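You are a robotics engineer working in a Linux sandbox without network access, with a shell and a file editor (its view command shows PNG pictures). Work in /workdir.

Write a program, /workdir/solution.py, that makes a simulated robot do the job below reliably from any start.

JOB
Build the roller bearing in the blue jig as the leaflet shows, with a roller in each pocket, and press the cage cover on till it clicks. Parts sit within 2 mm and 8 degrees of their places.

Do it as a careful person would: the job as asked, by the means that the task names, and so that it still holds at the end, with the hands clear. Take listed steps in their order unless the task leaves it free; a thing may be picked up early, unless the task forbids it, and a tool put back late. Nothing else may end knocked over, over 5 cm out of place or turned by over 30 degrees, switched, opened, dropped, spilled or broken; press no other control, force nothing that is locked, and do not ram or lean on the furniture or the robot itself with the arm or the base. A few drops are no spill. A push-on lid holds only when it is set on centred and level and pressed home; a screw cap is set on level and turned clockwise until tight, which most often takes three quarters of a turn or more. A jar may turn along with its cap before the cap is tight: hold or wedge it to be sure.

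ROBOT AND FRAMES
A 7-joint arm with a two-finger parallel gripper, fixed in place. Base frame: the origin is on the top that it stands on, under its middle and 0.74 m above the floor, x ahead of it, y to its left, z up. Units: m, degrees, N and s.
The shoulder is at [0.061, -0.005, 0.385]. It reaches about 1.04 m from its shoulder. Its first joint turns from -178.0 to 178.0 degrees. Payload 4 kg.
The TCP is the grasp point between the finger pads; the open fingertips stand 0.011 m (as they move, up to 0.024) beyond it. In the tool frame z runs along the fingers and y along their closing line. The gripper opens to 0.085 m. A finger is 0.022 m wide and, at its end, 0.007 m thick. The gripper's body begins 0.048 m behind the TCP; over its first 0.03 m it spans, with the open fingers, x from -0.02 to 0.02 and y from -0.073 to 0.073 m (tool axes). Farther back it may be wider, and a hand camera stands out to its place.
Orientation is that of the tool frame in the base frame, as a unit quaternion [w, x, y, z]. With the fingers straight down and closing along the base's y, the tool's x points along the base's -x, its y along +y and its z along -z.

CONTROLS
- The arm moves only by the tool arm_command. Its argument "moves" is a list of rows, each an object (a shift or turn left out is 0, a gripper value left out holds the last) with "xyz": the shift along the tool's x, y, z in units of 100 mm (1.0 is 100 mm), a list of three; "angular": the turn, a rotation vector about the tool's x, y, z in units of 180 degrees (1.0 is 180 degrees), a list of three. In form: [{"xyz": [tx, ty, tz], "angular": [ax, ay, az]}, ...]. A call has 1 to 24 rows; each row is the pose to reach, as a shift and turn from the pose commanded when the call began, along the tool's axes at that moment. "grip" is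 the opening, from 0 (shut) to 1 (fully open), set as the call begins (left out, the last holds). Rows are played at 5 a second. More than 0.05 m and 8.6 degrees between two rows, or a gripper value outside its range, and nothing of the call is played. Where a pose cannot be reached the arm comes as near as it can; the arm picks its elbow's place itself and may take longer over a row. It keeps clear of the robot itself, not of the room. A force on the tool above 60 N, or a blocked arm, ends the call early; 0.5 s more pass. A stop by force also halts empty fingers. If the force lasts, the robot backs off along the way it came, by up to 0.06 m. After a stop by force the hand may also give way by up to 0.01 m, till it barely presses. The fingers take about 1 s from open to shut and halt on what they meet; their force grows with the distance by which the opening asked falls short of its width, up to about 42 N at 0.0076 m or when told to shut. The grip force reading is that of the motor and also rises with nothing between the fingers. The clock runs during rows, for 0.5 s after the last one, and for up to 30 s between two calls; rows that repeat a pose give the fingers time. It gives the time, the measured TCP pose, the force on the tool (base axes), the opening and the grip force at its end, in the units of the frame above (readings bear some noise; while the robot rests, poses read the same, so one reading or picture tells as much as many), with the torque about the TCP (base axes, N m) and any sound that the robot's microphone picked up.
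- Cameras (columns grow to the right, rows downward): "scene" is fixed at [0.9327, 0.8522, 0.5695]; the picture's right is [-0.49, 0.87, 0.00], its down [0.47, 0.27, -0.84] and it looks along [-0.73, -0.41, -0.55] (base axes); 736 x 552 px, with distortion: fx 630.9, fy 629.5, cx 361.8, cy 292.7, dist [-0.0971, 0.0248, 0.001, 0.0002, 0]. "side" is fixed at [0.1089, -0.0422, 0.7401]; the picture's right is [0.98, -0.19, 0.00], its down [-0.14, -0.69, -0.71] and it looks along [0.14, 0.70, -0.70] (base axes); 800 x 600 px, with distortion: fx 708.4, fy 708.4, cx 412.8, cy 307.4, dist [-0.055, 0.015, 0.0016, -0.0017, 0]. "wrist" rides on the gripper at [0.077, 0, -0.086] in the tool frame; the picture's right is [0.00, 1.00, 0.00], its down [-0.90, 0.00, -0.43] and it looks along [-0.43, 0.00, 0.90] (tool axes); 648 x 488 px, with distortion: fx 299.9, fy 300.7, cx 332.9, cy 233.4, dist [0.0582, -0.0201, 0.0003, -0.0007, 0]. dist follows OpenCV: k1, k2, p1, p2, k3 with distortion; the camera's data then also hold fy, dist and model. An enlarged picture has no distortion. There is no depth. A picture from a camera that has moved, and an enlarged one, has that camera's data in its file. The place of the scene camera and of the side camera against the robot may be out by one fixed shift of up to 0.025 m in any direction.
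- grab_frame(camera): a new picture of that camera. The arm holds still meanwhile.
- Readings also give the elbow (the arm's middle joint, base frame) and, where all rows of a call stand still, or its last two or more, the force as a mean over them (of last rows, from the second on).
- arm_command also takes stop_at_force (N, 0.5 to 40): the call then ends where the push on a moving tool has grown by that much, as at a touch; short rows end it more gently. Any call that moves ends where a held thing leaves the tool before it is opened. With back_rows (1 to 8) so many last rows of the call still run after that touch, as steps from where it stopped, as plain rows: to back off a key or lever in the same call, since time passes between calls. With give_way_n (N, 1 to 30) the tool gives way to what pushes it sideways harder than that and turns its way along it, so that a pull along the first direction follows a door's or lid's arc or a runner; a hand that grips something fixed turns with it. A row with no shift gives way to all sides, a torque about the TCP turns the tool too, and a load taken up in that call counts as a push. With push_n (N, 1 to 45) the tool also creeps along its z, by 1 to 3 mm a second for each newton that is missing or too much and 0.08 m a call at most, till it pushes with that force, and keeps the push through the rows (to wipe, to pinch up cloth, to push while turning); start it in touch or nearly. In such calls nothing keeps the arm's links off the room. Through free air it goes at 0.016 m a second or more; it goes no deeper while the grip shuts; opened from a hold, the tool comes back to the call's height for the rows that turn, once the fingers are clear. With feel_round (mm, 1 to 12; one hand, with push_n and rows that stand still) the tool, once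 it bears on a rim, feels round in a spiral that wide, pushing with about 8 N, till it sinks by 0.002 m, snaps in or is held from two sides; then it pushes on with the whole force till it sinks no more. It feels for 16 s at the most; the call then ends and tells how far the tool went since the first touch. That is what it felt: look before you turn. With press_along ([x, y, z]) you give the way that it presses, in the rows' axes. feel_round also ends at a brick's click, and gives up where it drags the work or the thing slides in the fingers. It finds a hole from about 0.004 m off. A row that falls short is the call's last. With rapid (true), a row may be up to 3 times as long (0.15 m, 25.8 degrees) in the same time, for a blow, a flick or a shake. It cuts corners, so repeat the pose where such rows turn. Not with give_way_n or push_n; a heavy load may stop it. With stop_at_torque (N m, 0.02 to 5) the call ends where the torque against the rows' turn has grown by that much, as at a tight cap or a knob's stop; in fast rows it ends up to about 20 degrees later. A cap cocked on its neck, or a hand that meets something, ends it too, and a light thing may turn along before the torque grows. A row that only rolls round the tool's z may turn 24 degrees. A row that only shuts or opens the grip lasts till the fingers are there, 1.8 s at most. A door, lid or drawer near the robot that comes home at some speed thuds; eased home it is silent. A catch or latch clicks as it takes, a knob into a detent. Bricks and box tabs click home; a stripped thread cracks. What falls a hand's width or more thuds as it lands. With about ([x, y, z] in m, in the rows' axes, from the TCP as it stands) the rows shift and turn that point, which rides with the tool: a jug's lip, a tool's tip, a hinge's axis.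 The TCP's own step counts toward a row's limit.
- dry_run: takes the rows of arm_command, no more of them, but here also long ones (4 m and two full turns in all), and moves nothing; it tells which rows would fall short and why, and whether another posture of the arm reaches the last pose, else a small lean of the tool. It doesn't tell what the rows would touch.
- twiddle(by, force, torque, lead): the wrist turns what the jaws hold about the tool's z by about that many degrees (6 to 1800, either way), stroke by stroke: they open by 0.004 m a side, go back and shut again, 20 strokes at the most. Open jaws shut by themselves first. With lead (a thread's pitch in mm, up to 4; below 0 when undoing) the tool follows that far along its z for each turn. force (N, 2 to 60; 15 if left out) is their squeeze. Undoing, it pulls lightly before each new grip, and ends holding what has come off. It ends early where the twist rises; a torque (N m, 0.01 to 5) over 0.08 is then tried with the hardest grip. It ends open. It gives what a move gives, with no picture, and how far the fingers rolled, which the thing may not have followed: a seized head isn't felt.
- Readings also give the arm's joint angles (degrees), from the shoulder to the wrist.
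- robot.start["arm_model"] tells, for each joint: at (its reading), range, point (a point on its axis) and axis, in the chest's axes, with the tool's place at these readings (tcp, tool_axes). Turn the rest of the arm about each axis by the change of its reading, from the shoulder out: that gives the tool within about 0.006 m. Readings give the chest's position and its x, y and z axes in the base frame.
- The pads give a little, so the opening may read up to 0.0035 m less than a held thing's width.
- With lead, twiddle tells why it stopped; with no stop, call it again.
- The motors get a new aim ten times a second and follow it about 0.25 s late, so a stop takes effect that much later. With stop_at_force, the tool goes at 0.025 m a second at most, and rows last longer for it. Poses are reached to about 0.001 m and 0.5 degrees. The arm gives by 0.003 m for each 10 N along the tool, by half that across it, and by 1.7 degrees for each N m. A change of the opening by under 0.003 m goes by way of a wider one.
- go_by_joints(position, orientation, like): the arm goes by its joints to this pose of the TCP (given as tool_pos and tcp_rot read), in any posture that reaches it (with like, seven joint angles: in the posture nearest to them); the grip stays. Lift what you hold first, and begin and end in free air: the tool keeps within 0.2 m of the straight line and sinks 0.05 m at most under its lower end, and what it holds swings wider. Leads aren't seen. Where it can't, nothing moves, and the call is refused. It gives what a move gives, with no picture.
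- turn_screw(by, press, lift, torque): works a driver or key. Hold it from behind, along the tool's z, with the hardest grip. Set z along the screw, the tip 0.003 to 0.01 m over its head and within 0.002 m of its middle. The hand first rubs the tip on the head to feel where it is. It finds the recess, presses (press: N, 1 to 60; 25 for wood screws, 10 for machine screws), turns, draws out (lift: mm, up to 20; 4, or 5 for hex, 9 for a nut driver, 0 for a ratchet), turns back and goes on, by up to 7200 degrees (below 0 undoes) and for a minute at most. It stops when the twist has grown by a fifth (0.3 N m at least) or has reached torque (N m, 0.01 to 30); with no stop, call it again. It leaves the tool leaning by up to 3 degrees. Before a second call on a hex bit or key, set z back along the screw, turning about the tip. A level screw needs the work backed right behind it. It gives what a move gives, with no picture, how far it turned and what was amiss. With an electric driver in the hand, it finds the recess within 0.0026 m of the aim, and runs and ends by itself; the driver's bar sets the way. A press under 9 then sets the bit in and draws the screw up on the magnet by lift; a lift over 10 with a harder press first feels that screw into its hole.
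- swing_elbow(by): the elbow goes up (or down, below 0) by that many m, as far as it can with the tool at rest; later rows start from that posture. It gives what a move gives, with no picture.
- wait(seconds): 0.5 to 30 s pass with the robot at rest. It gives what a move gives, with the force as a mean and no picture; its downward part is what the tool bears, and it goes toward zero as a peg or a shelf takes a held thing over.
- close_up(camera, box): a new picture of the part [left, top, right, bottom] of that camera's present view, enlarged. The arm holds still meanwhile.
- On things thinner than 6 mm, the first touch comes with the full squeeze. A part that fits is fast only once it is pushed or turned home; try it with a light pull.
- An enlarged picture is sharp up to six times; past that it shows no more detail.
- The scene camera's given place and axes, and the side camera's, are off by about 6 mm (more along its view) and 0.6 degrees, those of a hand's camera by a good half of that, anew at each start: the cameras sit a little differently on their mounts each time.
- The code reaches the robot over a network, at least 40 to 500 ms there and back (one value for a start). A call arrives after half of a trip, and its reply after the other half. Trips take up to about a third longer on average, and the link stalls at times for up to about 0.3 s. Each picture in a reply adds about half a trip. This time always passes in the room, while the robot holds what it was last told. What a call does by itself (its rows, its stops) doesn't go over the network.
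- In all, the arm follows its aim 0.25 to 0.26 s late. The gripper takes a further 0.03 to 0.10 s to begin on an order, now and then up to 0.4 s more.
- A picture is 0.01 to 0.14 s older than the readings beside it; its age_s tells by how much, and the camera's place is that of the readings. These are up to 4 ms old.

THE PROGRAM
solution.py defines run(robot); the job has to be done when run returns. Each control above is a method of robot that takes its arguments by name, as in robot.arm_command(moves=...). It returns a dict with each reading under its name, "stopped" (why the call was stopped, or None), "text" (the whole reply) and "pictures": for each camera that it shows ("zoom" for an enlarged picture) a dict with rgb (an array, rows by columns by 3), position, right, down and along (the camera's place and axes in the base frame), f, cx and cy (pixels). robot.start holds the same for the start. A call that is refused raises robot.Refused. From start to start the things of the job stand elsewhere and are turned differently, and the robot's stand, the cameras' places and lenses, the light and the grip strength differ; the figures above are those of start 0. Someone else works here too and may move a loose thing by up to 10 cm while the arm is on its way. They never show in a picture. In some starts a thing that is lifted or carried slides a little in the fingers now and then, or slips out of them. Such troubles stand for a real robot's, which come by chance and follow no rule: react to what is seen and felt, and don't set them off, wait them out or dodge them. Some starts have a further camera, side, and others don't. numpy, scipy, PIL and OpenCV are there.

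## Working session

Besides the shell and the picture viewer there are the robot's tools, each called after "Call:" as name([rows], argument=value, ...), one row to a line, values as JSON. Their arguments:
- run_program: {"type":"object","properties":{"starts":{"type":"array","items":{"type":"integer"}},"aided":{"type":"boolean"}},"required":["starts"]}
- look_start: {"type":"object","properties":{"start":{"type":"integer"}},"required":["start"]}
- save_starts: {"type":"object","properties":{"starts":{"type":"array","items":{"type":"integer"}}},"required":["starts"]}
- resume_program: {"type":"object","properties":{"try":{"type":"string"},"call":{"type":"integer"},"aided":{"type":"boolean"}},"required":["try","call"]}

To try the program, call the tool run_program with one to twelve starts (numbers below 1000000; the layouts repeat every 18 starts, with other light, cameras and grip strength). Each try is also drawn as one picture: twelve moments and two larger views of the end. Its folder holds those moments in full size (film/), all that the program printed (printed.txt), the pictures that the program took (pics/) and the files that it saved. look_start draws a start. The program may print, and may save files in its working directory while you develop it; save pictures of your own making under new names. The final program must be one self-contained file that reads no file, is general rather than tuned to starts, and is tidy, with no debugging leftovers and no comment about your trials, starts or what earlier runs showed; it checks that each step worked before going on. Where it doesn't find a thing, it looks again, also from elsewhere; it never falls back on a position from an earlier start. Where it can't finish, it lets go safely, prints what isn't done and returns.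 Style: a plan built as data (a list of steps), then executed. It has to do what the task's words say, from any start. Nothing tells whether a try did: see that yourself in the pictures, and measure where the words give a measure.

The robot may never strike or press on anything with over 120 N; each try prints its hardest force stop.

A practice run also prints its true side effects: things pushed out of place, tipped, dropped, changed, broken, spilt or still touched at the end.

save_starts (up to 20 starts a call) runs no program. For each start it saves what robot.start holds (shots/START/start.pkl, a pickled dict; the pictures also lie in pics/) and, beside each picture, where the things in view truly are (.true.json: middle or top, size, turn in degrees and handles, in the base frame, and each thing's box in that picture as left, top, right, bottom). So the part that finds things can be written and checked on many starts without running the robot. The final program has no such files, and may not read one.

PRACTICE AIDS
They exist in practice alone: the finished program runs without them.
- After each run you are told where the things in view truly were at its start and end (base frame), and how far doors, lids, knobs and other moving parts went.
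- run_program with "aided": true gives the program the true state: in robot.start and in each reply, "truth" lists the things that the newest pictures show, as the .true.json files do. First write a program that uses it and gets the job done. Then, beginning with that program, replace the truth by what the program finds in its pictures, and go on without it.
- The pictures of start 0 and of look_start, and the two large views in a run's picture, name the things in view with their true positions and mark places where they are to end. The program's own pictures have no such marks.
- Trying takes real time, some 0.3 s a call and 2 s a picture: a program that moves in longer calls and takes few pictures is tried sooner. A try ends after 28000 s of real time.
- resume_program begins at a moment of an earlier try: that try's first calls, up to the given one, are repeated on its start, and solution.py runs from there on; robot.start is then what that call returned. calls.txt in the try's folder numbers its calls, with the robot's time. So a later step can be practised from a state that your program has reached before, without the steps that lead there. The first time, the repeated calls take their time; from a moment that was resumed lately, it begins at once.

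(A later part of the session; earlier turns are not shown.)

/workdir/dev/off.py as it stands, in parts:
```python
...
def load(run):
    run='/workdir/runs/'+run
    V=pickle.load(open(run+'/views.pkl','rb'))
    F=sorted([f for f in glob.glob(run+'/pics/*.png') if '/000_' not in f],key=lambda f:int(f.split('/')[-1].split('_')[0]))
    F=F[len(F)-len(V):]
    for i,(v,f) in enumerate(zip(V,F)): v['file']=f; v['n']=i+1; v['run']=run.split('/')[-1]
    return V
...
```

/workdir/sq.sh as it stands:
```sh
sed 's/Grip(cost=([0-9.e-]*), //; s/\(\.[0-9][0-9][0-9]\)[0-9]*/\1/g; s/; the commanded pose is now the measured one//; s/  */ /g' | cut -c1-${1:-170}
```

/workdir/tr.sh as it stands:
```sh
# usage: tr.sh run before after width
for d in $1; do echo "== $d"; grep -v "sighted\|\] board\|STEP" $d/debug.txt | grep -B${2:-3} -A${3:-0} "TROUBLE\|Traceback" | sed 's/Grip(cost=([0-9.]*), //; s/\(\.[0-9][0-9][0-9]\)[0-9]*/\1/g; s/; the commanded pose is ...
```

Call:
run_program(starts=[22,28,30,31,34,23,27,35,24,9,13,16], aided=true)

```text
start 22: the program ran to its end; ended at 1053 s after 782 calls; force stops 0; side effects: none; picture: runs/010_start22/film.png
truly, at the start (base frame, m): outer ring middle [0.578, -0.376, 0.014], turned 159.0 degrees; brass cage middle [0.372, -0.371, 0.012], turned -62.0 degrees; steel roller middle [0.454, -0.352, 0.01], turned 116.0 degrees; steel roller middle [0.395, -0.207, 0.018], turned -108.0 degrees; steel roller middle [0.531, -0.134, 0.01], turned -77.0 degrees; steel roller middle [0.602, -0.145, 0.01], turned 173.0 degrees; steel roller middle [0.745, -0.159, 0.01], turned -102.0 degrees; steel roller middle [0.662, -0.335, 0.01], turned 158.0 degrees; steel roller middle [0.879, -0.222, 0.01], turned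 165.0 degrees; steel roller middle [0.826, -0.165, 0.01], turned 2.0 degrees; inner ring middle [0.428, -0.119, 0.017], turned -68.0 degrees; bronze cage cover middle [0.839, -0.34, 0.017], turned -30.0 degrees; round die insert middle [0.03, -0.278, 0.007], turned 0.0 degrees; bronze guide bush middle [0.037, -0.208, 0.013], turned 0.0 degrees; round die insert middle [-0.025, -0.278, 0.007], turned 0.0 degrees; bronze guide bush middle [-0.025, -0.208, 0.013], turned 0.0 degrees
truly, at the end (base frame, m): outer ring middle [0.45, -0.233, 0.034], turned 167.0 degrees; brass cage middle [0.45, -0.233, 0.032], turned -45.0 degrees; steel roller middle [0.45, -0.259, 0.034], turned 79.0 degrees; steel roller middle [0.468, -0.252, 0.034], turned -126.0 degrees; steel roller middle [0.476, -0.234, 0.034], turned -80.0 degrees; steel roller middle [0.424, -0.233, 0.034], turned -167.0 degrees; steel roller middle [0.469, -0.215, 0.034], turned -34.0 degrees; steel roller middle [0.432, -0.252, 0.034], turned -122.0 degrees; steel roller middle [0.432, -0.215, 0.034], turned 145.0 degrees; steel roller middle [0.451, -0.207, 0.034], turned -76.0 degrees; inner ring middle [0.45, -0.233, 0.037], turned -84.0 degrees; bronze cage cover middle [0.45, -0.233, 0.047], turned -76.0 degrees; drilled beech board middle [0.66, -0.238, 0.008], turned 0.0 degrees; leaflet middle [0.444, 0.073, 0.133], turned 11.0 degrees
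put a roller in pocket 2: the fingers missed the roller
lay the cover on the cage: stopped in row 5: the held thing left the tool
lay the cover on the cage: stopped in row 7: the held thing left the tool
The bearing is built.

start 28: the program ran to its end; ended at 606 s after 534 calls; force stops 0; side effects: none; picture: runs/010_start28/film.png
truly, at the start (base frame, m): outer ring middle [0.657, 0.033, 0.014], turned 137.0 degrees; brass cage middle [0.415, 0.354, 0.012], turned 58.0 degrees; steel roller middle [0.618, 0.342, 0.01], turned 121.0 degrees; steel roller middle [0.583, 0.22, 0.01], turned 120.0 degrees; steel roller middle [0.57, 0.08, 0.01], turned -72.0 degrees; steel roller middle [0.519, 0.355, 0.01], turned -69.0 degrees; steel roller middle [0.527, 0.111, 0.01], turned 156.0 degrees; steel roller middle [0.844, 0.268, 0.01], turned 67.0 degrees; steel roller middle [0.751, 0.15, 0.01], turned -32.0 degrees; steel roller middle [0.818, 0.162, 0.01], turned 158.0 degrees; inner ring middle [0.366, 0.198, 0.017], turned 99.0 degrees; bronze cage cover middle [0.896, 0.082, 0.017], turned -30.0 degrees; bronze guide bush middle [0.087, 0.242, 0.013], turned 0.0 degrees; leaflet middle [0.479, 0.543, 0.133], turned -10.0 degrees; bronze guide bush middle [0.025, 0.242, 0.013], turned 0.0 degrees; round die insert middle [0.08, 0.172, 0.007], turned 0.0 degrees
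truly, at the end (base frame, m): outer ring middle [0.5, 0.217, 0.034], turned 167.0 degrees; brass cage middle [0.5, 0.217, 0.032], turned 45.0 degrees; steel roller middle [0.5, 0.243, 0.034], turned -174.0 degrees; steel roller middle [0.526, 0.217, 0.034], turned 103.0 degrees; steel roller middle [0.482, 0.235, 0.034], turned -121.0 degrees; steel roller middle [0.482, 0.199, 0.034], turned -53.0 degrees; steel roller middle [0.519, 0.236, 0.034], turned -166.0 degrees; steel roller middle [0.519, 0.199, 0.034], turned -2.0 degrees; steel roller middle [0.474, 0.217, 0.034], turned -123.0 degrees; steel roller middle [0.5, 0.191, 0.034], turned -127.0 degrees; inner ring middle [0.5, 0.217, 0.037], turned 100.0 degrees; bronze cage cover middle [0.5, 0.217, 0.047], turned -29.0 degrees; drilled beech board middle [0.71, 0.212, 0.008], turned 0.0 degrees; leaflet middle [0.479, 0.543, 0.133], turned -10.0 degrees
The bearing is built.

start 30: the program ran to its end; ended at 1120 s after 753 calls; force stops 0; side effects: none; picture: runs/010_start30/film.png
truly, at the start (base frame, m): outer ring middle [0.104, 0.319, 0.014], turned -52.0 degrees; brass cage middle [0.258, 0.36, 0.012], turned -109.0 degrees; steel roller middle [0.246, 0.196, 0.018], turned -3.0 degrees; steel roller middle [0.589, 0.116, 0.01], turned 59.0 degrees; steel roller middle [0.554, 0.221, 0.01], turned -27.0 degrees; steel roller middle [0.765, 0.24, 0.01], turned -143.0 degrees; steel roller middle [0.735, 0.19, 0.01], turned 21.0 degrees; steel roller middle [0.428, 0.105, 0.01], turned -174.0 degrees; steel roller middle [0.677, 0.142, 0.01], turned 33.0 degrees; steel roller middle [0.62, 0.32, 0.01], turned -120.0 degrees; inner ring middle [0.344, 0.109,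 0.017], turned -150.0 degrees; bronze cage cover middle [0.655, 0.243, 0.017], turned 26.0 degrees; leaflet middle [0.268, 0.569, 0.133], turned -3.0 degrees
truly, at the end (base frame, m): outer ring middle [0.3, 0.217, 0.034], turned -104.0 degrees; brass cage middle [0.3, 0.217, 0.032], turned -137.0 degrees; steel roller middle [0.281, 0.199, 0.034], turned 11.0 degrees; steel roller middle [0.318, 0.198, 0.034], turned -9.0 degrees; steel roller middle [0.299, 0.191, 0.034], turned -35.0 degrees; steel roller middle [0.282, 0.236, 0.034], turned -36.0 degrees; steel roller middle [0.301, 0.244, 0.034], turned 102.0 degrees; steel roller middle [0.274, 0.218, 0.034], turned 167.0 degrees; steel roller middle [0.32, 0.235, 0.034], turned 54.0 degrees; steel roller middle [0.326, 0.216, 0.034], turned -148.0 degrees; inner ring middle [0.3, 0.217, 0.037], turned -143.0 degrees; bronze cage cover middle [0.299, 0.215, 0.052], turned 102.0 degrees; drilled beech board middle [0.493, 0.27, 0.008], turned 8.0 degrees; ribbed beech block middle [0.655, 0.243, 0.007], turned 26.0 degrees; leaflet middle [0.268, 0.569, 0.133], turned -3.0 degrees
lay the cover on the cage: stopped in row 12: the held thing left the tool
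lay the cover on the cage: no cage cover was found
lay the cover on the cage: no cage cover was found
lay the cover on the cage: no cage cover was found
lay the cover on the cage: no cage cover was found
lay the cover on the cage: no cage cover was found
Not done: lay the cover on the cage; press the cover on till it clicks

start 31: the program ran to its end; ended at 966 s after 580 calls; force stops 0; side effects: none; picture: runs/010_start31/film.png
truly, at the start (base frame, m): outer ring middle [0.338, -0.373, 0.014], turned -67.0 degrees; brass cage middle [0.453, -0.11, 0.012], turned -120.0 degrees; steel roller middle [0.556, -0.163, 0.01], turned -165.0 degrees; steel roller middle [0.539, -0.322, 0.01], turned 130.0 degrees; steel roller middle [0.68, -0.299, 0.01], turned 77.0 degrees; steel roller middle [0.618, -0.161, 0.01], turned 151.0 degrees; steel roller middle [0.282, -0.151, 0.01], turned 46.0 degrees; steel roller middle [0.8, -0.32, 0.01], turned -48.0 degrees; steel roller middle [0.297, -0.188, 0.01], turned 78.0 degrees; steel roller middle [0.357, -0.12, 0.01], turned 36.0 degrees; inner ring middle [0.191, -0.244, 0.017], turned 109.0 degrees; bronze cage cover middle [0.794, -0.144, 0.017], turned 13.0 degrees; leaflet middle [0.399, 0.112, 0.133], turned 6.0 degrees; small orange bin middle [0.84, 0.182, 0.05], turned 4.0 degrees
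truly, at the end (base frame, m): outer ring middle [0.4, -0.233, 0.034], turned -45.0 degrees; brass cage middle [0.4, -0.233, 0.032], turned -135.0 degrees; steel roller middle [0.374, -0.233, 0.034], turned -147.0 degrees; steel roller middle [0.381, -0.251, 0.034], turned -153.0 degrees; steel roller middle [0.418, -0.252, 0.034], turned 122.0 degrees; steel roller middle [0.399, -0.259, 0.034], turned 78.0 degrees; steel roller middle [0.4, -0.207, 0.034], turned -10.0 degrees; steel roller middle [0.382, -0.214, 0.034], turned -67.0 degrees; steel roller middle [0.419, -0.214, 0.034], turned 163.0 degrees; steel roller middle [0.426, -0.233, 0.034], turned 57.0 degrees; inner ring middle [0.4, -0.233, 0.037], turned 138.0 degrees; bronze cage cover middle [0.4, -0.233, 0.047], turned 40.0 degrees; drilled beech board middle [0.61, -0.238, 0.008], turned 0.0 degrees; leaflet middle [0.399, 0.112, 0.133], turned 6.0 degrees
lay the cover on the cage: the fingers missed the cage cover
The bearing is built.

start 34: the program ran to its end; ended at 744 s after 523 calls; force stops 0; side effects: none; picture: runs/010_start34/film.png
truly, at the start (base frame, m): outer ring middle [0.61, 0.345, 0.014], turned -57.0 degrees; brass cage middle [0.346, 0.226, 0.012], turned -147.0 degrees; steel roller middle [0.693, 0.124, 0.01], turned -157.0 degrees; steel roller middle [0.538, 0.11, 0.01], turned 42.0 degrees; steel roller middle [0.861, 0.258, 0.01], turned 8.0 degrees; steel roller middle [0.751, 0.135, 0.01], turned 17.0 degrees; steel roller middle [0.414, 0.334, 0.01], turned -173.0 degrees; steel roller middle [0.531, 0.269, 0.018], turned 101.0 degrees; steel roller middle [0.529, 0.347, 0.01], turned 149.0 degrees; steel roller middle [0.558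, 0.195, 0.018], turned -31.0 degrees; inner ring middle [0.384, 0.023, 0.017], turned 132.0 degrees; bronze cage cover middle [0.764, 0.324, 0.017], turned -4.0 degrees; leaflet middle [0.497, 0.547, 0.133], turned 9.0 degrees; bronze guide bush middle [0.087, 0.242, 0.013], turned 0.0 degrees
truly, at the end (base frame, m): outer ring middle [0.5, 0.217, 0.034], turned -52.0 degrees; brass cage middle [0.5, 0.217, 0.032], turned -138.0 degrees; steel roller middle [0.517, 0.197, 0.034], turned 146.0 degrees; steel roller middle [0.498, 0.191, 0.034], turned 121.0 degrees; steel roller middle [0.482, 0.236, 0.034], turned -80.0 degrees; steel roller middle [0.519, 0.234, 0.034], turned 51.0 degrees; steel roller middle [0.501, 0.243, 0.034], turned -124.0 degrees; steel roller middle [0.48, 0.2, 0.034], turned 79.0 degrees; steel roller middle [0.526, 0.216, 0.034], turned 111.0 degrees; steel roller middle [0.474, 0.218, 0.034], turned -10.0 degrees; inner ring middle [0.5, 0.217, 0.037], turned 154.0 degrees; bronze cage cover middle [0.5, 0.217, 0.047], turned -35.0 degrees; drilled beech board middle [0.71, 0.212, 0.008], turned 0.0 degrees; leaflet middle [0.497, 0.547, 0.133], turned 9.0 degrees; ribbed beech block middle [0.764, 0.324, 0.007], turned -4.0 degrees
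The bearing is built.

start 23: the program ran to its end; ended at 990 s after 690 calls; force stops 0; side effects: none; picture: runs/010_start23/film.png
truly, at the start (base frame, m): outer ring middle [0.378, 0.315, 0.014], turned 174.0 degrees; brass cage middle [0.413, 0.097, 0.012], turned 131.0 degrees; steel roller middle [0.703, 0.126, 0.01], turned 151.0 degrees; steel roller middle [0.723, 0.313, 0.01], turned 133.0 degrees; steel roller middle [0.595, 0.225, 0.01], turned 15.0 degrees; steel roller middle [0.693, 0.275, 0.01], turned 113.0 degrees; steel roller middle [0.571, 0.148, 0.01], turned -7.0 degrees; steel roller middle [0.948, 0.142, 0.01], turned -139.0 degrees; steel roller middle [0.905, 0.275, 0.01], turned -88.0 degrees; steel roller middle [0.552, 0.243, 0.018], turned -178.0 degrees; inner ring middle [0.39, 0.201, 0.017], turned -150.0 degrees; bronze cage cover middle [0.817, 0.084, 0.017], turned -20.0 degrees; leaflet middle [0.564, 0.485, 0.133], turned 3.0 degrees; bronze guide bush middle [0.087, 0.242, 0.013], turned 0.0 degrees; bronze guide bush middle [0.025, 0.242, 0.013], turned 0.0 degrees
truly, at the end (base frame, m): outer ring middle [0.5, 0.217, 0.034], turned -177.0 degrees; brass cage middle [0.5, 0.217, 0.032], turned 178.0 degrees; steel roller middle [0.526, 0.216, 0.034], turned 142.0 degrees; steel roller middle [0.519, 0.235, 0.034], turned 143.0 degrees; steel roller middle [0.474, 0.218, 0.034], turned -10.0 degrees; steel roller middle [0.518, 0.198, 0.034], turned -22.0 degrees; steel roller middle [0.499, 0.191, 0.034], turned 11.0 degrees; steel roller middle [0.501, 0.243, 0.034], turned -60.0 degrees; steel roller middle [0.482, 0.236, 0.034], turned -146.0 degrees; steel roller middle [0.481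, 0.199, 0.034], turned -171.0 degrees; inner ring middle [0.5, 0.217, 0.037], turned -150.0 degrees; bronze cage cover middle [0.5, 0.217, 0.047], turned -40.0 degrees; leaflet middle [0.564, 0.485, 0.133], turned 3.0 degrees; drilled beech board middle [0.71, 0.212, 0.008], turned 0.0 degrees; ribbed beech block middle [0.817, 0.084, 0.007], turned -20.0 degrees
set the outer ring in the jig: stopped in row 7: the held thing left the tool
put a roller in pocket 7: the arm fell short of its pose
The bearing is built.

start 27: the program ran to its end; ended at 1284 s after 803 calls; force stops 0; side effects: none; picture: runs/010_start27/film.png
truly, at the start (base frame, m): outer ring middle [0.289, -0.406, 0.014], turned 123.0 degrees; brass cage middle [0.264, -0.029, 0.012], turned -139.0 degrees; steel roller middle [0.439, -0.199, 0.01], turned -25.0 degrees; steel roller middle [0.616, -0.301, 0.01], turned 149.0 degrees; steel roller middle [0.373, -0.258, 0.01], turned 133.0 degrees; steel roller middle [0.671, -0.139, 0.01], turned -172.0 degrees; steel roller middle [0.354, -0.104, 0.01], turned -91.0 degrees; steel roller middle [0.556, -0.317, 0.01], turned 153.0 degrees; steel roller middle [0.759, -0.121, 0.01], turned -91.0 degrees; steel roller middle [0.485, -0.042, 0.01], turned -175.0 degrees; inner ring middle [0.275, -0.301, 0.017], turned 161.0 degrees; bronze cage cover middle [0.745, -0.288, 0.017], turned -8.0 degrees; drilled beech board middle [0.564, -0.159, 0.008], turned -5.0 degrees
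truly, at the end (base frame, m): outer ring middle [0.35, -0.183, 0.034], turned 157.0 degrees; brass cage middle [0.35, -0.183, 0.032], turned 180.0 degrees; steel roller middle [0.324, -0.183, 0.034], turned -8.0 degrees; steel roller middle [0.368, -0.165, 0.034], turned -140.0 degrees; steel roller middle [0.331, -0.201, 0.034], turned -142.0 degrees; steel roller middle [0.35, -0.157, 0.034], turned 100.0 degrees; steel roller middle [0.35, -0.209, 0.034], turned -122.0 degrees; steel roller middle [0.376, -0.183, 0.034], turned -167.0 degrees; steel roller middle [0.331, -0.165, 0.034], turned -122.0 degrees; steel roller middle [0.368, -0.202, 0.034], turned 146.0 degrees; inner ring middle [0.35, -0.183, 0.037], turned -177.0 degrees; bronze cage cover middle [0.351, -0.18, 0.052], turned 35.0 degrees; drilled beech board middle [0.564, -0.159, 0.008], turned -5.0 degrees; leaflet middle [0.364, 0.156, 0.133], turned 1.0 degrees
lay the cover on the cage: the fingers missed the cage cover
lay the cover on the cage: stopped in row 12: the held thing left the tool
lay the cover on the cage: no cage cover was found
lay the cover on the cage: no cage cover was found
lay the cover on the cage: no cage cover was found
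lay the cover on the cage: no cage cover was found
Not done: lay the cover on the cage; press the cover on till it clicks

start 35: the program ran to its end; ended at 1047 s after 673 calls; force stops 0; side effects: none; picture: runs/010_start35/film.png
truly, at the start (base frame, m): outer ring middle [0.34, -0.356, 0.014], turned 61.0 degrees; brass cage middle [0.296, -0.194, 0.012], turned -74.0 degrees; steel roller middle [0.703, -0.269, 0.01], turned 41.0 degrees; steel roller middle [0.89, -0.245, 0.01], turned -116.0 degrees; steel roller middle [0.424, -0.347, 0.01], turned -107.0 degrees; steel roller middle [0.704, -0.359, 0.01], turned -76.0 degrees; steel roller middle [0.417, -0.16, 0.01], turned 118.0 degrees; steel roller middle [0.435, -0.123, 0.01], turned -141.0 degrees; steel roller middle [0.45, -0.301, 0.01], turned 74.0 degrees; steel roller middle [0.559, -0.173, 0.01], turned -36.0 degrees; inner ring middle [0.173, -0.35, 0.017], turned 51.0 degrees; bronze cage cover middle [0.771, -0.374, 0.017], turned 0.0 degrees; drilled beech board middle [0.668, -0.215, 0.008], turned 2.0 degrees; leaflet middle [0.418, 0.032, 0.133], turned -2.0 degrees
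truly, at the end (base frame, m): outer ring middle [0.45, -0.233, 0.034], turned 85.0 degrees; brass cage middle [0.45, -0.233, 0.032], turned -90.0 degrees; steel roller middle [0.432, -0.251, 0.034], turned 168.0 degrees; steel roller middle [0.432, -0.215, 0.034], turned -145.0 degrees; steel roller middle [0.477, -0.233, 0.034], turned -54.0 degrees; steel roller middle [0.469, -0.214, 0.034], turned 0.0 degrees; steel roller middle [0.45, -0.259, 0.034], turned 54.0 degrees; steel roller middle [0.468, -0.252, 0.034], turned -167.0 degrees; steel roller middle [0.45, -0.207, 0.034], turned 53.0 degrees; steel roller middle [0.424, -0.233, 0.034], turned -18.0 degrees; inner ring middle [0.45, -0.233, 0.037], turned 91.0 degrees; bronze cage cover middle [0.45, -0.233, 0.047], turned 30.0 degrees; leaflet middle [0.418, 0.032, 0.133], turned -2.0 degrees; drilled beech board middle [0.668, -0.215, 0.008], turned 2.0 degrees; ribbed beech block middle [0.771, -0.374, 0.007], turned 0.0 degrees
put a roller in pocket 2: stopped in row 1: the held thing left the tool
set the inner ring between the rollers: stopped in row 8: the held thing left the tool
The bearing is built.

start 24: the program ran to its end; ended at 1079 s after 894 calls; force stops 0; side effects: none; picture: runs/010_start24/film.png
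truly, at the start (base frame, m): outer ring middle [0.253, -0.351, 0.014], turned 177.0 degrees; brass cage middle [0.155, -0.147, 0.012], turned -4.0 degrees; steel roller middle [0.223, -0.107, 0.01], turned -157.0 degrees; steel roller middle [0.31, -0.282, 0.01], turned 102.0 degrees; steel roller middle [0.528, -0.276, 0.01], turned -9.0 degrees; steel roller middle [0.594, -0.304, 0.01], turned 171.0 degrees; steel roller middle [0.33, -0.054, 0.01], turned 58.0 degrees; steel roller middle [0.293, -0.114, 0.007], turned -23.0 degrees; steel roller middle [0.507, -0.008, 0.007], turned 156.0 degrees; steel roller middle [0.435, -0.122, 0.01], turned 72.0 degrees; inner ring middle [0.186, -0.216, 0.017], turned 79.0 degrees; bronze cage cover middle [0.756, -0.181, 0.017], turned -36.0 degrees
truly, at the end (base frame, m): outer ring middle [0.35, -0.183, 0.034], turned -153.0 degrees; brass cage middle [0.35, -0.183, 0.032], turned 0.0 degrees; steel roller middle [0.331, -0.202, 0.034], turned -80.0 degrees; steel roller middle [0.324, -0.183, 0.034], turned 145.0 degrees; steel roller middle [0.331, -0.164, 0.034], turned -27.0 degrees; steel roller middle [0.35, -0.209, 0.034], turned 109.0 degrees; steel roller middle [0.35, -0.157, 0.034], turned -28.0 degrees; steel roller middle [0.368, -0.201, 0.034], turned 169.0 degrees; steel roller middle [0.368, -0.164, 0.034], turned -61.0 degrees; steel roller middle [0.376, -0.183, 0.034], turned 83.0 degrees; inner ring middle [0.35, -0.183, 0.037], turned 106.0 degrees; bronze cage cover middle [0.35, -0.183, 0.047], turned -103.0 degrees; drilled beech board middle [0.545, -0.083, 0.008], turned -2.0 degrees; leaflet middle [0.416, 0.122, 0.133], turned -7.0 degrees
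put a roller in pocket 4: stopped in row 13: the arm was blocked (forearm on something outside)
put a roller in pocket 8: the roller is no longer where it was
put a roller in pocket 8: the roller is no longer where it was
set the inner ring between the rollers: the inner ring is no longer where it was
The bearing is built.

start 9: the program ran to its end; ended at 1195 s after 799 calls; force stops 0; side effects: none; picture: runs/010_start9/film.png
truly, at the start (base frame, m): outer ring middle [0.289, -0.406, 0.014], turned 123.0 degrees; brass cage middle [0.264, -0.029, 0.012], turned -139.0 degrees; steel roller middle [0.439, -0.199, 0.01], turned -25.0 degrees; steel roller middle [0.616, -0.301, 0.01], turned 149.0 degrees; steel roller middle [0.373, -0.258, 0.01], turned 133.0 degrees; steel roller middle [0.671, -0.139, 0.01], turned -172.0 degrees; steel roller middle [0.354, -0.104, 0.01], turned -91.0 degrees; steel roller middle [0.556, -0.317, 0.01], turned 153.0 degrees; steel roller middle [0.759, -0.121, 0.01], turned -91.0 degrees; steel roller middle [0.485, -0.042, 0.01], turned -175.0 degrees; inner ring middle [0.275, -0.301, 0.017], turned 161.0 degrees; bronze cage cover middle [0.745, -0.288, 0.017], turned -8.0 degrees; leaflet middle [0.364, 0.156, 0.133], turned 1.0 degrees; drilled beech board middle [0.564, -0.159, 0.008], turned -5.0 degrees; small orange bin middle [0.79, 0.232, 0.05], turned 4.0 degrees
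truly, at the end (base frame, m): outer ring middle [0.35, -0.183, 0.034], turned 157.0 degrees; brass cage middle [0.35, -0.183, 0.032], turned -179.0 degrees; steel roller middle [0.324, -0.183, 0.034], turned 6.0 degrees; steel roller middle [0.368, -0.164, 0.034], turned -144.0 degrees; steel roller middle [0.332, -0.202, 0.034], turned -141.0 degrees; steel roller middle [0.349, -0.157, 0.034], turned 100.0 degrees; steel roller middle [0.351, -0.209, 0.034], turned -124.0 degrees; steel roller middle [0.376, -0.182, 0.034], turned -166.0 degrees; steel roller middle [0.331, -0.165, 0.034], turned -121.0 degrees; steel roller middle [0.369, -0.201, 0.034], turned 149.0 degrees; inner ring middle [0.35, -0.183, 0.037], turned -176.0 degrees; bronze cage cover middle [0.35, -0.183, 0.047], turned -3.0 degrees; drilled beech board middle [0.564, -0.159, 0.008], turned -5.0 degrees; leaflet middle [0.364, 0.156, 0.133], turned 1.0 degrees
put a roller in pocket 4: the roller is no longer where it was
lay the cover on the cage: the fingers missed the cage cover
lay the cover on the cage: the fingers missed the cage cover
lay the cover on the cage: the arm fell short of its pose
The bearing is built.

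start 13: the program ran to its end; ended at 1374 s after 965 calls; force stops 0; side effects: none; picture: runs/010_start13/film.png
truly, at the start (base frame, m): outer ring middle [0.338, -0.373, 0.014], turned -67.0 degrees; brass cage middle [0.453, -0.11, 0.012], turned -120.0 degrees; steel roller middle [0.556, -0.163, 0.01], turned -165.0 degrees; steel roller middle [0.539, -0.322, 0.01], turned 130.0 degrees; steel roller middle [0.68, -0.299, 0.01], turned 77.0 degrees; steel roller middle [0.618, -0.161, 0.01], turned 151.0 degrees; steel roller middle [0.282, -0.151, 0.01], turned 46.0 degrees; steel roller middle [0.8, -0.32, 0.01], turned -48.0 degrees; steel roller middle [0.297, -0.188, 0.01], turned 78.0 degrees; steel roller middle [0.357, -0.12, 0.01], turned 36.0 degrees; inner ring middle [0.191, -0.244, 0.017], turned 109.0 degrees; bronze cage cover middle [0.794, -0.144, 0.017], turned 13.0 degrees; round die insert middle [-0.02, -0.278, 0.007], turned 0.0 degrees; bronze guide bush middle [-0.013, -0.208, 0.013], turned 0.0 degrees
truly, at the end (base frame, m): outer ring middle [0.4, -0.232, 0.034], turned -45.0 degrees; brass cage middle [0.4, -0.233, 0.032], turned -132.0 degrees; steel roller middle [0.381, -0.216, 0.034], turned 175.0 degrees; steel roller middle [0.418, -0.213, 0.034], turned -144.0 degrees; steel roller middle [0.382, -0.252, 0.034], turned -143.0 degrees; steel roller middle [0.374, -0.234, 0.034], turned 172.0 degrees; steel roller middle [0.426, -0.231, 0.034], turned 82.0 degrees; steel roller middle [0.399, -0.206, 0.034], turned -112.0 degrees; steel roller middle [0.419, -0.25, 0.034], turned 82.0 degrees; steel roller middle [0.401, -0.259, 0.034], turned -32.0 degrees; inner ring middle [0.4,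 -0.233, 0.037], turned 136.0 degrees; bronze cage cover middle [0.4, -0.233, 0.047], turned 22.0 degrees; drilled beech board middle [0.61, -0.238, 0.008], turned 0.0 degrees; leaflet middle [0.399, 0.112, 0.133], turned 6.0 degrees
put a roller in pocket 1: the fingers met something beside the roller
put a roller in pocket 1: the fingers met something beside the roller
put a roller in pocket 6: the fingers met something beside the roller
put a roller in pocket 7: the fingers met something beside the roller
put a roller in pocket 7: the fingers met something beside the roller
lay the cover on the cage: the fingers missed the cage cover
lay the cover on the cage: the fingers missed the cage cover
The bearing is built.

start 16: the program ran to its end; ended at 755 s after 581 calls; force stops 0; side effects: none; picture: runs/010_start16/film.png
truly, at the start (base frame, m): outer ring middle [0.61, 0.345, 0.014], turned -57.0 degrees; brass cage middle [0.345, 0.226, 0.012], turned -147.0 degrees; steel roller middle [0.693, 0.124, 0.01], turned -157.0 degrees; steel roller middle [0.538, 0.11, 0.01], turned 42.0 degrees; steel roller middle [0.861, 0.258, 0.01], turned 8.0 degrees; steel roller middle [0.751, 0.135, 0.01], turned 17.0 degrees; steel roller middle [0.414, 0.334, 0.01], turned -173.0 degrees; steel roller middle [0.531, 0.269, 0.018], turned 101.0 degrees; steel roller middle [0.529, 0.347, 0.01], turned 149.0 degrees; steel roller middle [0.558, 0.196, 0.018], turned -31.0 degrees; inner ring middle [0.384, 0.023, 0.017], turned 132.0 degrees; bronze cage cover middle [0.764, 0.324, 0.017], turned -4.0 degrees; leaflet middle [0.497, 0.547, 0.133], turned 9.0 degrees; drilled beech board middle [0.71, 0.212, 0.008], turned 0.0 degrees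; ribbed beech block middle [0.764, 0.324, 0.007], turned -4.0 degrees
truly, at the end (base frame, m): outer ring middle [0.5, 0.217, 0.034], turned -58.0 degrees; brass cage middle [0.5, 0.217, 0.032], turned -134.0 degrees; steel roller middle [0.518, 0.199, 0.034], turned 150.0 degrees; steel roller middle [0.5, 0.191, 0.034], turned 132.0 degrees; steel roller middle [0.481, 0.235, 0.034], turned -56.0 degrees; steel roller middle [0.518, 0.236, 0.034], turned 50.0 degrees; steel roller middle [0.499, 0.243, 0.034], turned -118.0 degrees; steel roller middle [0.482, 0.198, 0.034], turned 78.0 degrees; steel roller middle [0.526, 0.217, 0.034], turned 108.0 degrees; steel roller middle [0.474, 0.217, 0.034], turned -7.0 degrees; inner ring middle [0.5, 0.217, 0.037], turned 153.0 degrees; bronze cage cover middle [0.5, 0.217, 0.047], turned -36.0 degrees; drilled beech board middle [0.71, 0.212, 0.008], turned 0.0 degrees; leaflet middle [0.497, 0.547, 0.133], turned 9.0 degrees; ribbed beech block middle [0.764, 0.324, 0.007], turned -4.0 degrees
set the cage in the outer ring: the fingers missed the cage
The bearing is built.
```

```bash
cd /workdir && for s in 22 30 27; do echo == $s; grep -v "sighted\|\] board\|level\|leaning" runs/010_start$s/debug.txt | sed -n '/STEP lay the cover on the cage 0/,$p' | head -24 | sh sq.sh 190; done
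```

```text
== 22
[559|v131] STEP lay the cover on the cage 0
[565|v133] examined <cage cover [ 839.1 -340.41 16.52] tilt 0.0 m 0.92 err [ 0.1 -0.4 -0.5]>
[570|v133] chosen 9.05 width=0.058, yaw=(0.392), tilt=(0.959), low=(-0.002), ahead=(0.001))
[573|v134] last look <cage cover [ 839.74 -340.24 16.79] tilt 0.0 m 0.80 err [ 0.7 -0.2 -0.2]>
[575|v134] gripped 58.30 36.40 [-0.41 -0.4 0.11] [-9.93 -0.22 17.61] [-0.3, -0.1, -0.3]
[576|v135] in grip <cage cover [ 838.91 -340.79 16.81] tilt 0.0 m 0.73 err [-0.1 0.2 -0.2]>
[577|v135] reply: ['stopped in row 5: the held thing left the tool'] [0.808, -0.352, 0.058] [-0.5, -0.4, 0.7]
[577|v135] TROUBLE stopped in row 5: the held thing left the tool
[577|v135] STEP lay the cover on the cage 1
[638|v153] examined <cage cover [ 826.39 -345.2 16.1 ] tilt 0.0 m 0.95 err [ 0.4 -0.2 -0.9]>
[641|v153] chosen 4.70 width=0.058, yaw=(6.181e-16), tilt=(0.523), low=(-0.002), ahead=(-0.002))
[645|v154] last look <cage cover [ 826.58 -345.07 16.27] tilt 0.0 m 0.80 err [ 0.6 -0.1 -0.7]>
[647|v154] gripped 58.50 36.10 [ 0.48 -0.73 0.29] [-8.82 -0.73 18.62] [-1.5, -0.4, 1.4]
[648|v155] in grip <cage cover [ 826.48 -345.85 16.11] tilt 0.0 m 0.85 err [-0.5 0.1 -0.9]>
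[651|v155] chosen 0.00 5.76
[652|v155] reply: ['stopped in row 7: the held thing left the tool'] [0.659, -0.298, 0.109] [0.8, -1.2, -0.5]
[652|v155] TROUBLE stopped in row 7: the held thing left the tool
[652|v155] STEP lay the cover on the cage 2
[712|v173] inspect <cage cover [ 451.36 -234. 46.62] tilt 1.2 m 0.31 err [-353.6 125. 35.6] ttilt 17> [ 1.56 -0.85 -0.38] 0.23
[719|v175] examined <cage cover [ 804.82 -359.34 10.93] tilt 16.7 m 1.00 err [-0.2 -0.3 -0.1] ttilt 17>
[720|v175] chosen 7.86 width=0.058, yaw=(0.392), tilt=(0.698), low=(-0.004), ahead=(-0.000))
[724|v176] last look <cage cover [ 805.07 -359.33 10.74] tilt 16.7 m 0.96 err [ 0.1 -0.3 -0.3] ttilt 17>
[726|v176] gripped 58.20 35.90 [ 0.23 0.73 -0.51] [-7.17 0.62 15.48] [0.1, 0.4, 0.8]
[727|v177] in grip <cage cover [ 805.72 -358.52 10.62] tilt 16.7 m 0.93 err [ 0.7 -0.5 -0.4] ttilt 17>
== 30
[445|v102] STEP lay the cover on the cage 0
[452|v104] examined <cage cover [655.49 243.59 16.9 ] tilt 0.0 m 0.95 err [ 0.5 0.6 -0.1]>
[454|v104] chosen 0.35 width=0.058, yaw=(5.497), tilt=(0.0), low=(-0.002), ahead=(-0.010))
[457|v105] last look <cage cover [655.77 243.38 16.82] tilt 0.0 m 0.96 err [ 0.8 0.4 -0.2]>
[459|v105] gripped 58.00 26.40 [-0.07 -0.88 -0.96] [-0.57 -0.81 16.37] [0.9, -0.9, 0.4]
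[460|v106] in grip <cage cover [655.26 242.98 16.66] tilt 0.0 m 0.95 err [ 0.3 -0. -0.3]>
[463|v106] chosen 0.07 0.52
[464|v106] reply: ['stopped in row 12: the held thing left the tool'] [0.300, 0.217, 0.086] [-0.5, 0.1, -0.3]
[464|v106] TROUBLE stopped in row 12: the held thing left the tool
[464|v106] STEP lay the cover on the cage 1
[493|v114] reply: ["out of reach, approached as far as the arm can: row 7 (row 7: the arm would meet the robot's body; short by 0.006 m and 1.0 degrees)"] [0.021, 0.233, 0.319] [0.5, -0.6, -
[524|v124] inspect <cage cover [297.62 214.28 47.41] tilt 1.2 m 0.26 err [-1.4 -0.7 -4.6] ttilt 10> [-2.07 -2.96 0.41] 1.03
[524|v124] TROUBLE no cage cover was found
[524|v124] STEP lay the cover on the cage 2
[550|v132] reply: ["out of reach, approached as far as the arm can: row 7 (row 7: the arm would meet the robot's body; short by 0.009 m and 1.0 degrees)"] [0.021, 0.232, 0.318] [0.3, -0.2, 0
[581|v142] inspect <cage cover [298.02 214.53 47.67] tilt 0.5 m 0.28 err [-1. -0.5 -4.3] ttilt 10> [-1.67 -2.72 0.67] 0.94
[581|v142] TROUBLE no cage cover was found
[581|v142] STEP lay the cover on the cage 3
[606|v150] reply: ["out of reach, approached as far as the arm can: row 7 (row 7: the arm would meet the robot's body; short by 0.008 m and 1.0 degrees)"] [0.023, 0.231, 0.320] [0.8, -0.6, -
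[637|v160] inspect <cage cover [297.42 214.42 47.52] tilt 2.9 m 0.30 err [-1.6 -0.6 -4.5] ttilt 10> [-2.27 -2.82 0.52] 1.98
[637|v160] TROUBLE no cage cover was found
[637|v160] STEP lay the cover on the cage 4
[662|v168] reply: ["out of reach, approached as far as the arm can: row 7 (row 7: the arm would meet the robot's body; short by 0.01 m and 1.0 degrees)"] [0.023, 0.233, 0.319] [-0.5, 0.3, 0.
[663|v168] SHORT [0.02 0.23 0.32] [0.02 0.23 0.32]
== 27
[483|v109] STEP lay the cover on the cage 0
[489|v111] examined <cage cover [ 745.17 -288.32 16.59] tilt 0.0 m 0.96 err [ 0.2 -0.3 -0.4]>
[492|v111] chosen 3.84 width=0.058, yaw=(4.843), tilt=(0.174), low=(-0.002), ahead=(-0.009))
[496|v112] last look <cage cover [ 745.14 -288.09 16.73] tilt 0.0 m 0.97 err [ 0.1 -0.1 -0.3]>
[498|v112] gripped 51.20 3.40 [ 1.04 -0.74 5.32] [-3.04 1.17 24.1 ] [-0.7, 0.3, 3.6]
[498|v112] TROUBLE the fingers missed the cage cover
[498|v112] STEP lay the cover on the cage 1
[558|v130] examined <cage cover [ 750.08 -288.1 16.25] tilt 0.0 m 0.97 err [ 0.1 -0.1 -0.8]>
[562|v130] chosen 3.84 width=0.058, yaw=(4.843), tilt=(0.174), low=(-0.002), ahead=(-0.009))
[565|v131] last look <cage cover [ 750.21 -288.05 16.61] tilt 0.0 m 0.97 err [ 0.2 -0.1 -0.4]>
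[567|v131] gripped 58.20 26.90 [ 1.37 -0.27 0.74] [-1.78 1.26 19.69] [-0.2, 0.6, 2.1]
[568|v132] in grip <cage cover [ 751.43 -288.19 16.69] tilt 0.0 m 0.88 err [ 0.4 -0.2 -0.3]>
[571|v132] chosen 0.01 5.76
[572|v132] reply: ['stopped in row 12: the held thing left the tool'] [0.346, -0.181, 0.089] [0.8, 0.3, 0.2]
[572|v132] TROUBLE stopped in row 12: the held thing left the tool
[572|v132] STEP lay the cover on the cage 2
[631|v150] inspect <cage cover [ 349.86 -178.37 46.84] tilt 1.1 m 0.26 err [-1.1 1.6 -5.2] ttilt 11> [ 0.03 4.65 -0.16] 0.41
[631|v150] TROUBLE no cage cover was found
[631|v150] STEP lay the cover on the cage 3
[687|v168] inspect <cage cover [ 350.24 -179.05 47.61] tilt 1.9 m 0.28 err [-0.8 1. -4.4] ttilt 11> [0.42 3.98 0.61] 1.58
[687|v168] TROUBLE no cage cover was found
[687|v168] STEP lay the cover on the cage 4
[743|v186] inspect <cage cover [ 350.68 -178.68 47.15] tilt 2.8 m 0.28 err [-0.3 1.3 -4.9] ttilt 11> [0.85 4.35 0.15] 1.55
[743|v186] TROUBLE no cage cover was found
```

```bash
cd /workdir && cat > dev/calls.py <<'E'
import pickle,sys,numpy as np
np.set_printoptions(suppress=True,precision=1)
L=pickle.load(open(f'/workdir/runs/{sys.argv[1]}/log.pkl','rb'))
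for i in range(int(sys.argv[2]),int(sys.argv[3])+1):
    n,k,r=L[i]
    if n in('close_up','dry_run','grab_frame'): continue
    print(i,n[:4],*[f"{a[:5]}={b if not isinstance(b,float) else round(b,2)}" if a!='moves' else f"{len(b)}r {np.array(b[-1]['xyz'])*100}" for a,b in k.items() if a!='seconds'],r.get('time_s'),np.array(r['tool_pos'])*1000,r['force'],r['grip_width'],r['grip_force'],(r.get('stopped') or '')[:50], r['joint angles'] if len(sys.argv)>4 else '', r['elbow'] if len(sys.argv)>4 else '')
E
python3 dev/calls.py 010_start27 493 499;python3 dev/calls.py 010_start27 563 572; sh tr.sh "runs/010_start31 runs/010_start9 runs/010_start13 runs/010_start16 runs/010_start22" 3 0 150 34 | grep -v "level\|examined"
```

```text
493 arm_ 9r [-1.9 -7.5 37. ] grip=0.79 789.3 [ 744.5 -280.4   83.5] [0.9, -0.5, 0.2] 0.0674 0.2   
494 wait 790.7 [ 742.1 -280.    80.2] [0.1, -0.7, -0.9] 0.0674 0.0   
495 wait 792.0 [ 742.1 -280.    80.4] [0.0, 0.0, 1.1] 0.0674 0.0   
497 arm_ 16r [-1.1 -1.  45. ] stop_=4.0 796.7 [ 744.2 -286.2   36.2] [0.2, -0.7, 0.5] 0.0674 0.1   
498 arm_ 1r [0 0 0] grip=0.59 798.2 [ 745.9 -286.7   41. ] [-0.7, 0.3, 3.6] 0.0512 3.4   
499 arm_ 1r [0 0 0] grip=0.79 799.9 [ 745.9 -286.8   40.7] [0.1, 0.4, 0.8] 0.0673 0.0   
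563 arm_ 9r [-1.3 -7.7 29.4] grip=0.79 903.0 [ 748.7 -277.3   82. ] [-0.4, -0.1, -0.4] 0.0672 0.0   
564 wait 904.4 [ 748.7 -277.2   81.9] [-0.4, 0.2, 0.7] 0.0672 0.1   
566 arm_ 16r [ 0.4 -0.1 46.2] stop_=4.0 909.1 [ 751.2 -285.9   35.5] [0.0, -0.1, -0.7] 0.0672 0.1   
567 arm_ 1r [0 0 0] grip=0.59 911.2 [ 751.3 -286.2   36.3] [-0.2, 0.6, 2.1] 0.0582 26.9   
569 arm_ 5r [  1.    0.  -37.4] 913.6 [ 749.6 -282.    73.1] [0.0, -0.5, -1.5] 0.0582 27.1   
570 wait 915.0 [ 749.8 -281.8   73.1] [0.4, 0.2, -1.3] 0.0582 26.9   
572 arm_ 12r [-145.2  384.9  -43.4] 919.4 [ 346.  -181.7   89.9] [0.8, 0.3, 0.2] 0.0507 0.0 stopped in row 12: the held thing left the tool; t  
== runs/010_start31
[477|v109] chosen 3.78 width=0.058, yaw=(5.235), tilt=(0.174), low=(-0.002), ahead=(-0.009))
[480|v110] last look <cage cover [ 794.02 -144.31 16.73] tilt 0.0 m 0.86 err [ 0. -0.3 -0.3]>
[482|v110] gripped 50.80 1.60 [2.05 0.25 5.11] [-2.96 2.17 23.9 ] [1.2, -0.7, 3.7]
[482|v110] TROUBLE the fingers missed the cage cover
== runs/010_start9
[301|v72] chosen 0.01 width=0.014, yaw=(6.152), tilt=(0.0), low=(0.002), ahead=(-0.010))
[304|v73] last look <roller [484.85 -42.28 9.78] tilt 0.0 m 0.00 err [-48.1 42.7 -0.2]>
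[304|v73] TROUBLE the roller is no longer where it was
--
[572|v133] chosen 3.84 width=0.058, yaw=(4.843), tilt=(0.174), low=(-0.002), ahead=(-0.009))
[575|v134] last look <cage cover [ 745.34 -287.82 16.18] tilt 0.0 m 0.88 err [ 0.3 0.2 -0.8]>
[577|v134] gripped 52.00 4.60 [0.94 0.4 5.87] [-1.95 1.23 24.85] [-1.6, 0.2, 6.0]
[577|v134] TROUBLE the fingers missed the cage cover
--
[640|v152] chosen 3.84 width=0.058, yaw=(4.843), tilt=(0.174), low=(-0.002), ahead=(-0.009))
[643|v153] last look <cage cover [ 751.9 -287.65 16.11] tilt 0.0 m 0.87 err [-0.1 0.4 -0.9]>
[645|v153] gripped 52.40 4.60 [ 3.18 -0.97 6.04] [-3.63 3.16 24.72] [-0.3, 0.8, 5.5]
[645|v153] TROUBLE the fingers missed the cage cover
[700|v169] SHORT [ 0.36 -0.18 0.32] [ 0.35 -0.18 0.32]
[700|v169] TROUBLE the arm fell short of its pose
== runs/010_start13
[149|v41] chosen 0.01 width=0.014, yaw=(6.021), tilt=(0.0), low=(0.002), ahead=(-0.010))
[152|v42] last look <roller [ 555.9 -162.83 9.85] tilt 0.0 m 1.00 err [-0.1 0.2 -0.2]>
[153|v42] TROUBLE the fingers met something beside the roller
--
[212|v60] chosen 0.02 width=0.014, yaw=(5.759), tilt=(0.0), low=(0.002), ahead=(-0.010))
[215|v61] last look <roller [ 538.95 -322.19 9.95] tilt 0.0 m 1.00 err [-0.1 -0.2 -0.1]>
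[216|v61] TROUBLE the fingers met something beside the roller
--
[443|v114] chosen 0.02 width=0.014, yaw=(6.021), tilt=(0.0), low=(0.002), ahead=(-0.010))
[446|v115] last look <roller [ 555.86 -163.09 9.79] tilt 0.0 m 1.00 err [-0.1 -0.1 -0.2]>
[447|v115] TROUBLE the fingers met something beside the roller
--
[539|v140] chosen 4.05 width=0.014, yaw=(5.890), tilt=(0.349), low=(-0.003), ahead=(-0.008))
[542|v141] last look <roller [ 799.79 -320.22 9.83] tilt 0.0 m 1.00 err [-0.2 -0.2 -0.2]>
[543|v141] TROUBLE the fingers met something beside the roller
--
[602|v159] chosen 0.02 width=0.014, yaw=(6.021), tilt=(0.0), low=(0.002), ahead=(-0.010))
[605|v160] last look <roller [ 555.74 -163.13 9.7 ] tilt 0.0 m 1.00 err [-0.3 -0.1 -0.3]>
[606|v160] TROUBLE the fingers met something beside the roller
--
[791|v204] chosen 3.78 width=0.058, yaw=(5.235), tilt=(0.174), low=(-0.002), ahead=(-0.009))
[794|v205] last look <cage cover [ 793.7 -144.3 16.52] tilt 0.0 m 0.90 err [-0.3 -0.3 -0.5]>
[796|v205] gripped 51.70 4.80 [ 0.57 -1.16 5.43] [-3.45 0.15 24.15] [-1.8, -0.6, 5.8]
[796|v205] TROUBLE the fingers missed the cage cover
--
[864|v224] last look <cage cover [ 797.5 -143.82 16.41] tilt 0.0 m 0.90 err [-0.5 0.2 -0.6]>
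[866|v224] reply: ['stopped in row 1: the held thing left the tool'] [0.798, -0.139, 0.037] [0.5, 0.0, 1.0]
[866|v224] gripped 50.50 0.20 [2.47 2.07 2.34] [-0.99 3.13 21.45] [0.5, 0.0, 1.0]
[866|v224] TROUBLE the fingers missed the cage cover
== runs/010_start16
[122|v34] chosen 0.03 width=0.058, yaw=(0.579), tilt=(0.0), low=(0.005), ahead=(-0.010))
[125|v35] last look <cage [345.01 226.24 11.23] tilt 0.0 yaw 33.1 m 0.98 err [ 0. 0.2 -0.8] tyaw 33.0>
[127|v35] gripped 50.50 0.10 [ 0.19 0.06 -0.17] [-0.21 0.04 24.17] [0.3, -0.8, 0.0]
[127|v35] TROUBLE the fingers missed the cage
== runs/010_start22
[184|v48] chosen 0.00 width=0.014, yaw=(6.021), tilt=(0.0), low=(0.002), ahead=(-0.010))
[187|v49] last look <roller [ 530.88 -134.19 9.75] tilt 0.0 m 1.00 err [-0.1 -0.2 -0.2]>
[189|v49] gripped 6.40 0.10 [-0.88 0.19 1.37] [ 0.95 -0.11 27.75] [-0.7, 0.2, 0.6]
[189|v49] TROUBLE the fingers missed the roller
--
[575|v134] gripped 58.30 36.40 [-0.41 -0.4 0.11] [-9.93 -0.22 17.61] [-0.3, -0.1, -0.3]
[576|v135] in grip <cage cover [ 838.91 -340.79 16.81] tilt 0.0 m 0.73 err [-0.1 0.2 -0.2]>
[577|v135] reply: ['stopped in row 5: the held thing left the tool'] [0.808, -0.352, 0.058] [-0.5, -0.4, 0.7]
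[577|v135] TROUBLE stopped in row 5: the held thing left the tool
--
[648|v155] in grip <cage cover [ 826.48 -345.85 16.11] tilt 0.0 m 0.85 err [-0.5 0.1 -0.9]>
[651|v155] chosen 0.00 5.76
[652|v155] reply: ['stopped in row 7: the held thing left the tool'] [0.659, -0.298, 0.109] [0.8, -1.2, -0.5]
[652|v155] TROUBLE stopped in row 7: the held thing left the tool
```

```bash
cd /workdir && python3 dev/calls.py 010_start13 150 154; python3 dev/calls.py 010_start13 213 216;  python3 dev/calls.py 010_start13 447 447; python3 dev/calls.py 010_start13 543 543; python3 dev/calls.py 010_start13 606 606; sh tr.sh "runs/010_start24" 6 3 190 11; sh tr.sh "runs/010_start23 runs/010_start35" 3 0 150 34 | grep -v "level\|examined"
```

```text
150 arm_ 2r [ 0.8 -2.3 29.4] grip=0.27 205.5 [ 556.2 -162.    81.3] [0.5, -0.9, -0.1] 0.0224 0.0   
151 wait 206.7 [ 556.2 -162.2   81.4] [-0.1, -0.4, -0.1] 0.0224 0.1   
153 arm_ 16r [-0.  -0.  45.1] stop_=4.0 211.1 [ 554.2 -162.    39.6] [0.6, -1.0, 0.8] 0.0224 0.1   
154 arm_ 5r [ -0.   0. -45.] 213.0 [ 553.7 -162.2   84.3] [-0.3, -0.2, -0.1] 0.0224 0.0   
213 arm_ 2r [-1.5 -1.  27.8] grip=0.27 297.9 [ 539.4 -322.8   83.4] [0.4, 0.3, 0.3] 0.0302 1.1   
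214 wait 299.1 [ 538.9 -322.9   82.6] [-0.6, 0.3, 0.5] 0.0237 0.0   
216 arm_ 16r [-0.3 -0.3 45.4] stop_=4.0 304.1 [ 540.4 -319.1   36.2] [0.5, -0.4, -0.3] 0.0237 0.0   
447 arm_ 15r [ 1.3 -1.2 44.8] stop_=4.0 627.8 [ 558.  -162.8   34. ] [0.6, -0.2, -0.4] 0.0232 0.0   
543 arm_ 16r [-0.8  0.  45.1] stop_=4.0 766.5 [ 792.8 -320.6   34.8] [0.7, -0.2, 0.3] 0.0229 0.1   
606 arm_ 16r [-0.6  0.1 45.2] stop_=4.0 859.5 [ 558.1 -160.5   34.7] [-0.3, -0.4, -1.1] 0.0225 0.1   
== runs/010_start24
[321|v77] level [0] <roller [ 296.85 -123.05 10.01] tilt 0.0 m 0.36 err [ 3.9 -9.1 3. ] ttilt 90>
[321|v77] level [90] <roller [ 295.96 -115.27 6.96] lying 65.6 m 0.45 err [ 3. -1.3 -0. ] ttilt 90>
[321|v77] leaning <roller [ 294.72 -114.25 3.76] lying 65.4 m 0.50 err [ 1.7 -0.3 -3.2] ttilt 90>
[321|v77] examined <roller [ 295.96 -115.27 6.96] lying 65.6 m 0.45 err [ 3. -1.3 -0. ] ttilt 90>
[327|v77] chosen 8.50 width=0.014, yaw=(4.286), tilt=(0.610), low=-0.006, ahead=(-0.009))
[328|v77] reply: ['hardest press of base, trunk or arm so far: 82 N', 'stops so far: 1', 'stopped in row 13: the arm was blocked (forearm on something outside)', 'the forearm leant on someth
[328|v77] TROUBLE stopped in row 13: the arm was blocked (forearm on something outside)
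[329|v77] reply: ['hardest press of base, trunk or arm so far: 82 N', 'stops so far: 1'] [0.308, -0.122, 0.319] [-0.8, -0.3, -0.8]
[330|v77] reply: ['hardest press of base, trunk or arm so far: 82 N', 'stops so far: 1'] [0.308, -0.122, 0.319] [0.4, -0.3, -0.8]
[332|v78] reply: ['hardest press of base, trunk or arm so far: 82 N', 'stops so far: 1'] [0.277, -0.174, 0.319] [-1.3, -0.8, 0.8]
--
== runs/010_start23
[92|v29] in grip <outer ring [378.05 314.66 13.45] tilt 0.0 m 0.94 err [ 0.1 -0.3 -0.6]>
[95|v29] chosen 0.02 0.52
[96|v29] reply: ['stopped in row 7: the held thing left the tool'] [0.497, 0.214, 0.089] [-1.6, -1.1, -1.7]
[96|v29] TROUBLE stopped in row 7: the held thing left the tool
--
[438|v105] chosen 4.85 width=0.014, yaw=(0.261), tilt=(0.610), low=(-0.007), ahead=(-0.004))
[440|v105] SHORT [0.87 0.26 0.06] [0.87 0.27 0.07]
[440|v105] TROUBLE the arm fell short of its pose
== runs/010_start35
[190|v50] in grip <roller [ 450.29 -300.95 10.11] tilt 0.0 m 1.00 err [0.3 0.1 0.1]>
[193|v50] chosen 0.41 0.79
[194|v50] reply: ['stopped in row 1: the held thing left the tool'] [0.451, -0.301, 0.075] [0.7, -0.7, 1.2]
[194|v50] TROUBLE stopped in row 1: the held thing left the tool
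--
[531|v126] in grip <inner ring [ 172.98 -349.16 16.07] tilt 0.0 m 1.00 err [-0. 0.8 -0.9]>
[534|v126] chosen 0.00 5.76
[535|v126] reply: ['stopped in row 8: the held thing left the tool'] [0.451, -0.233, 0.106] [0.2, -0.7, 0.3]
[535|v126] TROUBLE stopped in row 8: the held thing left the tool
```

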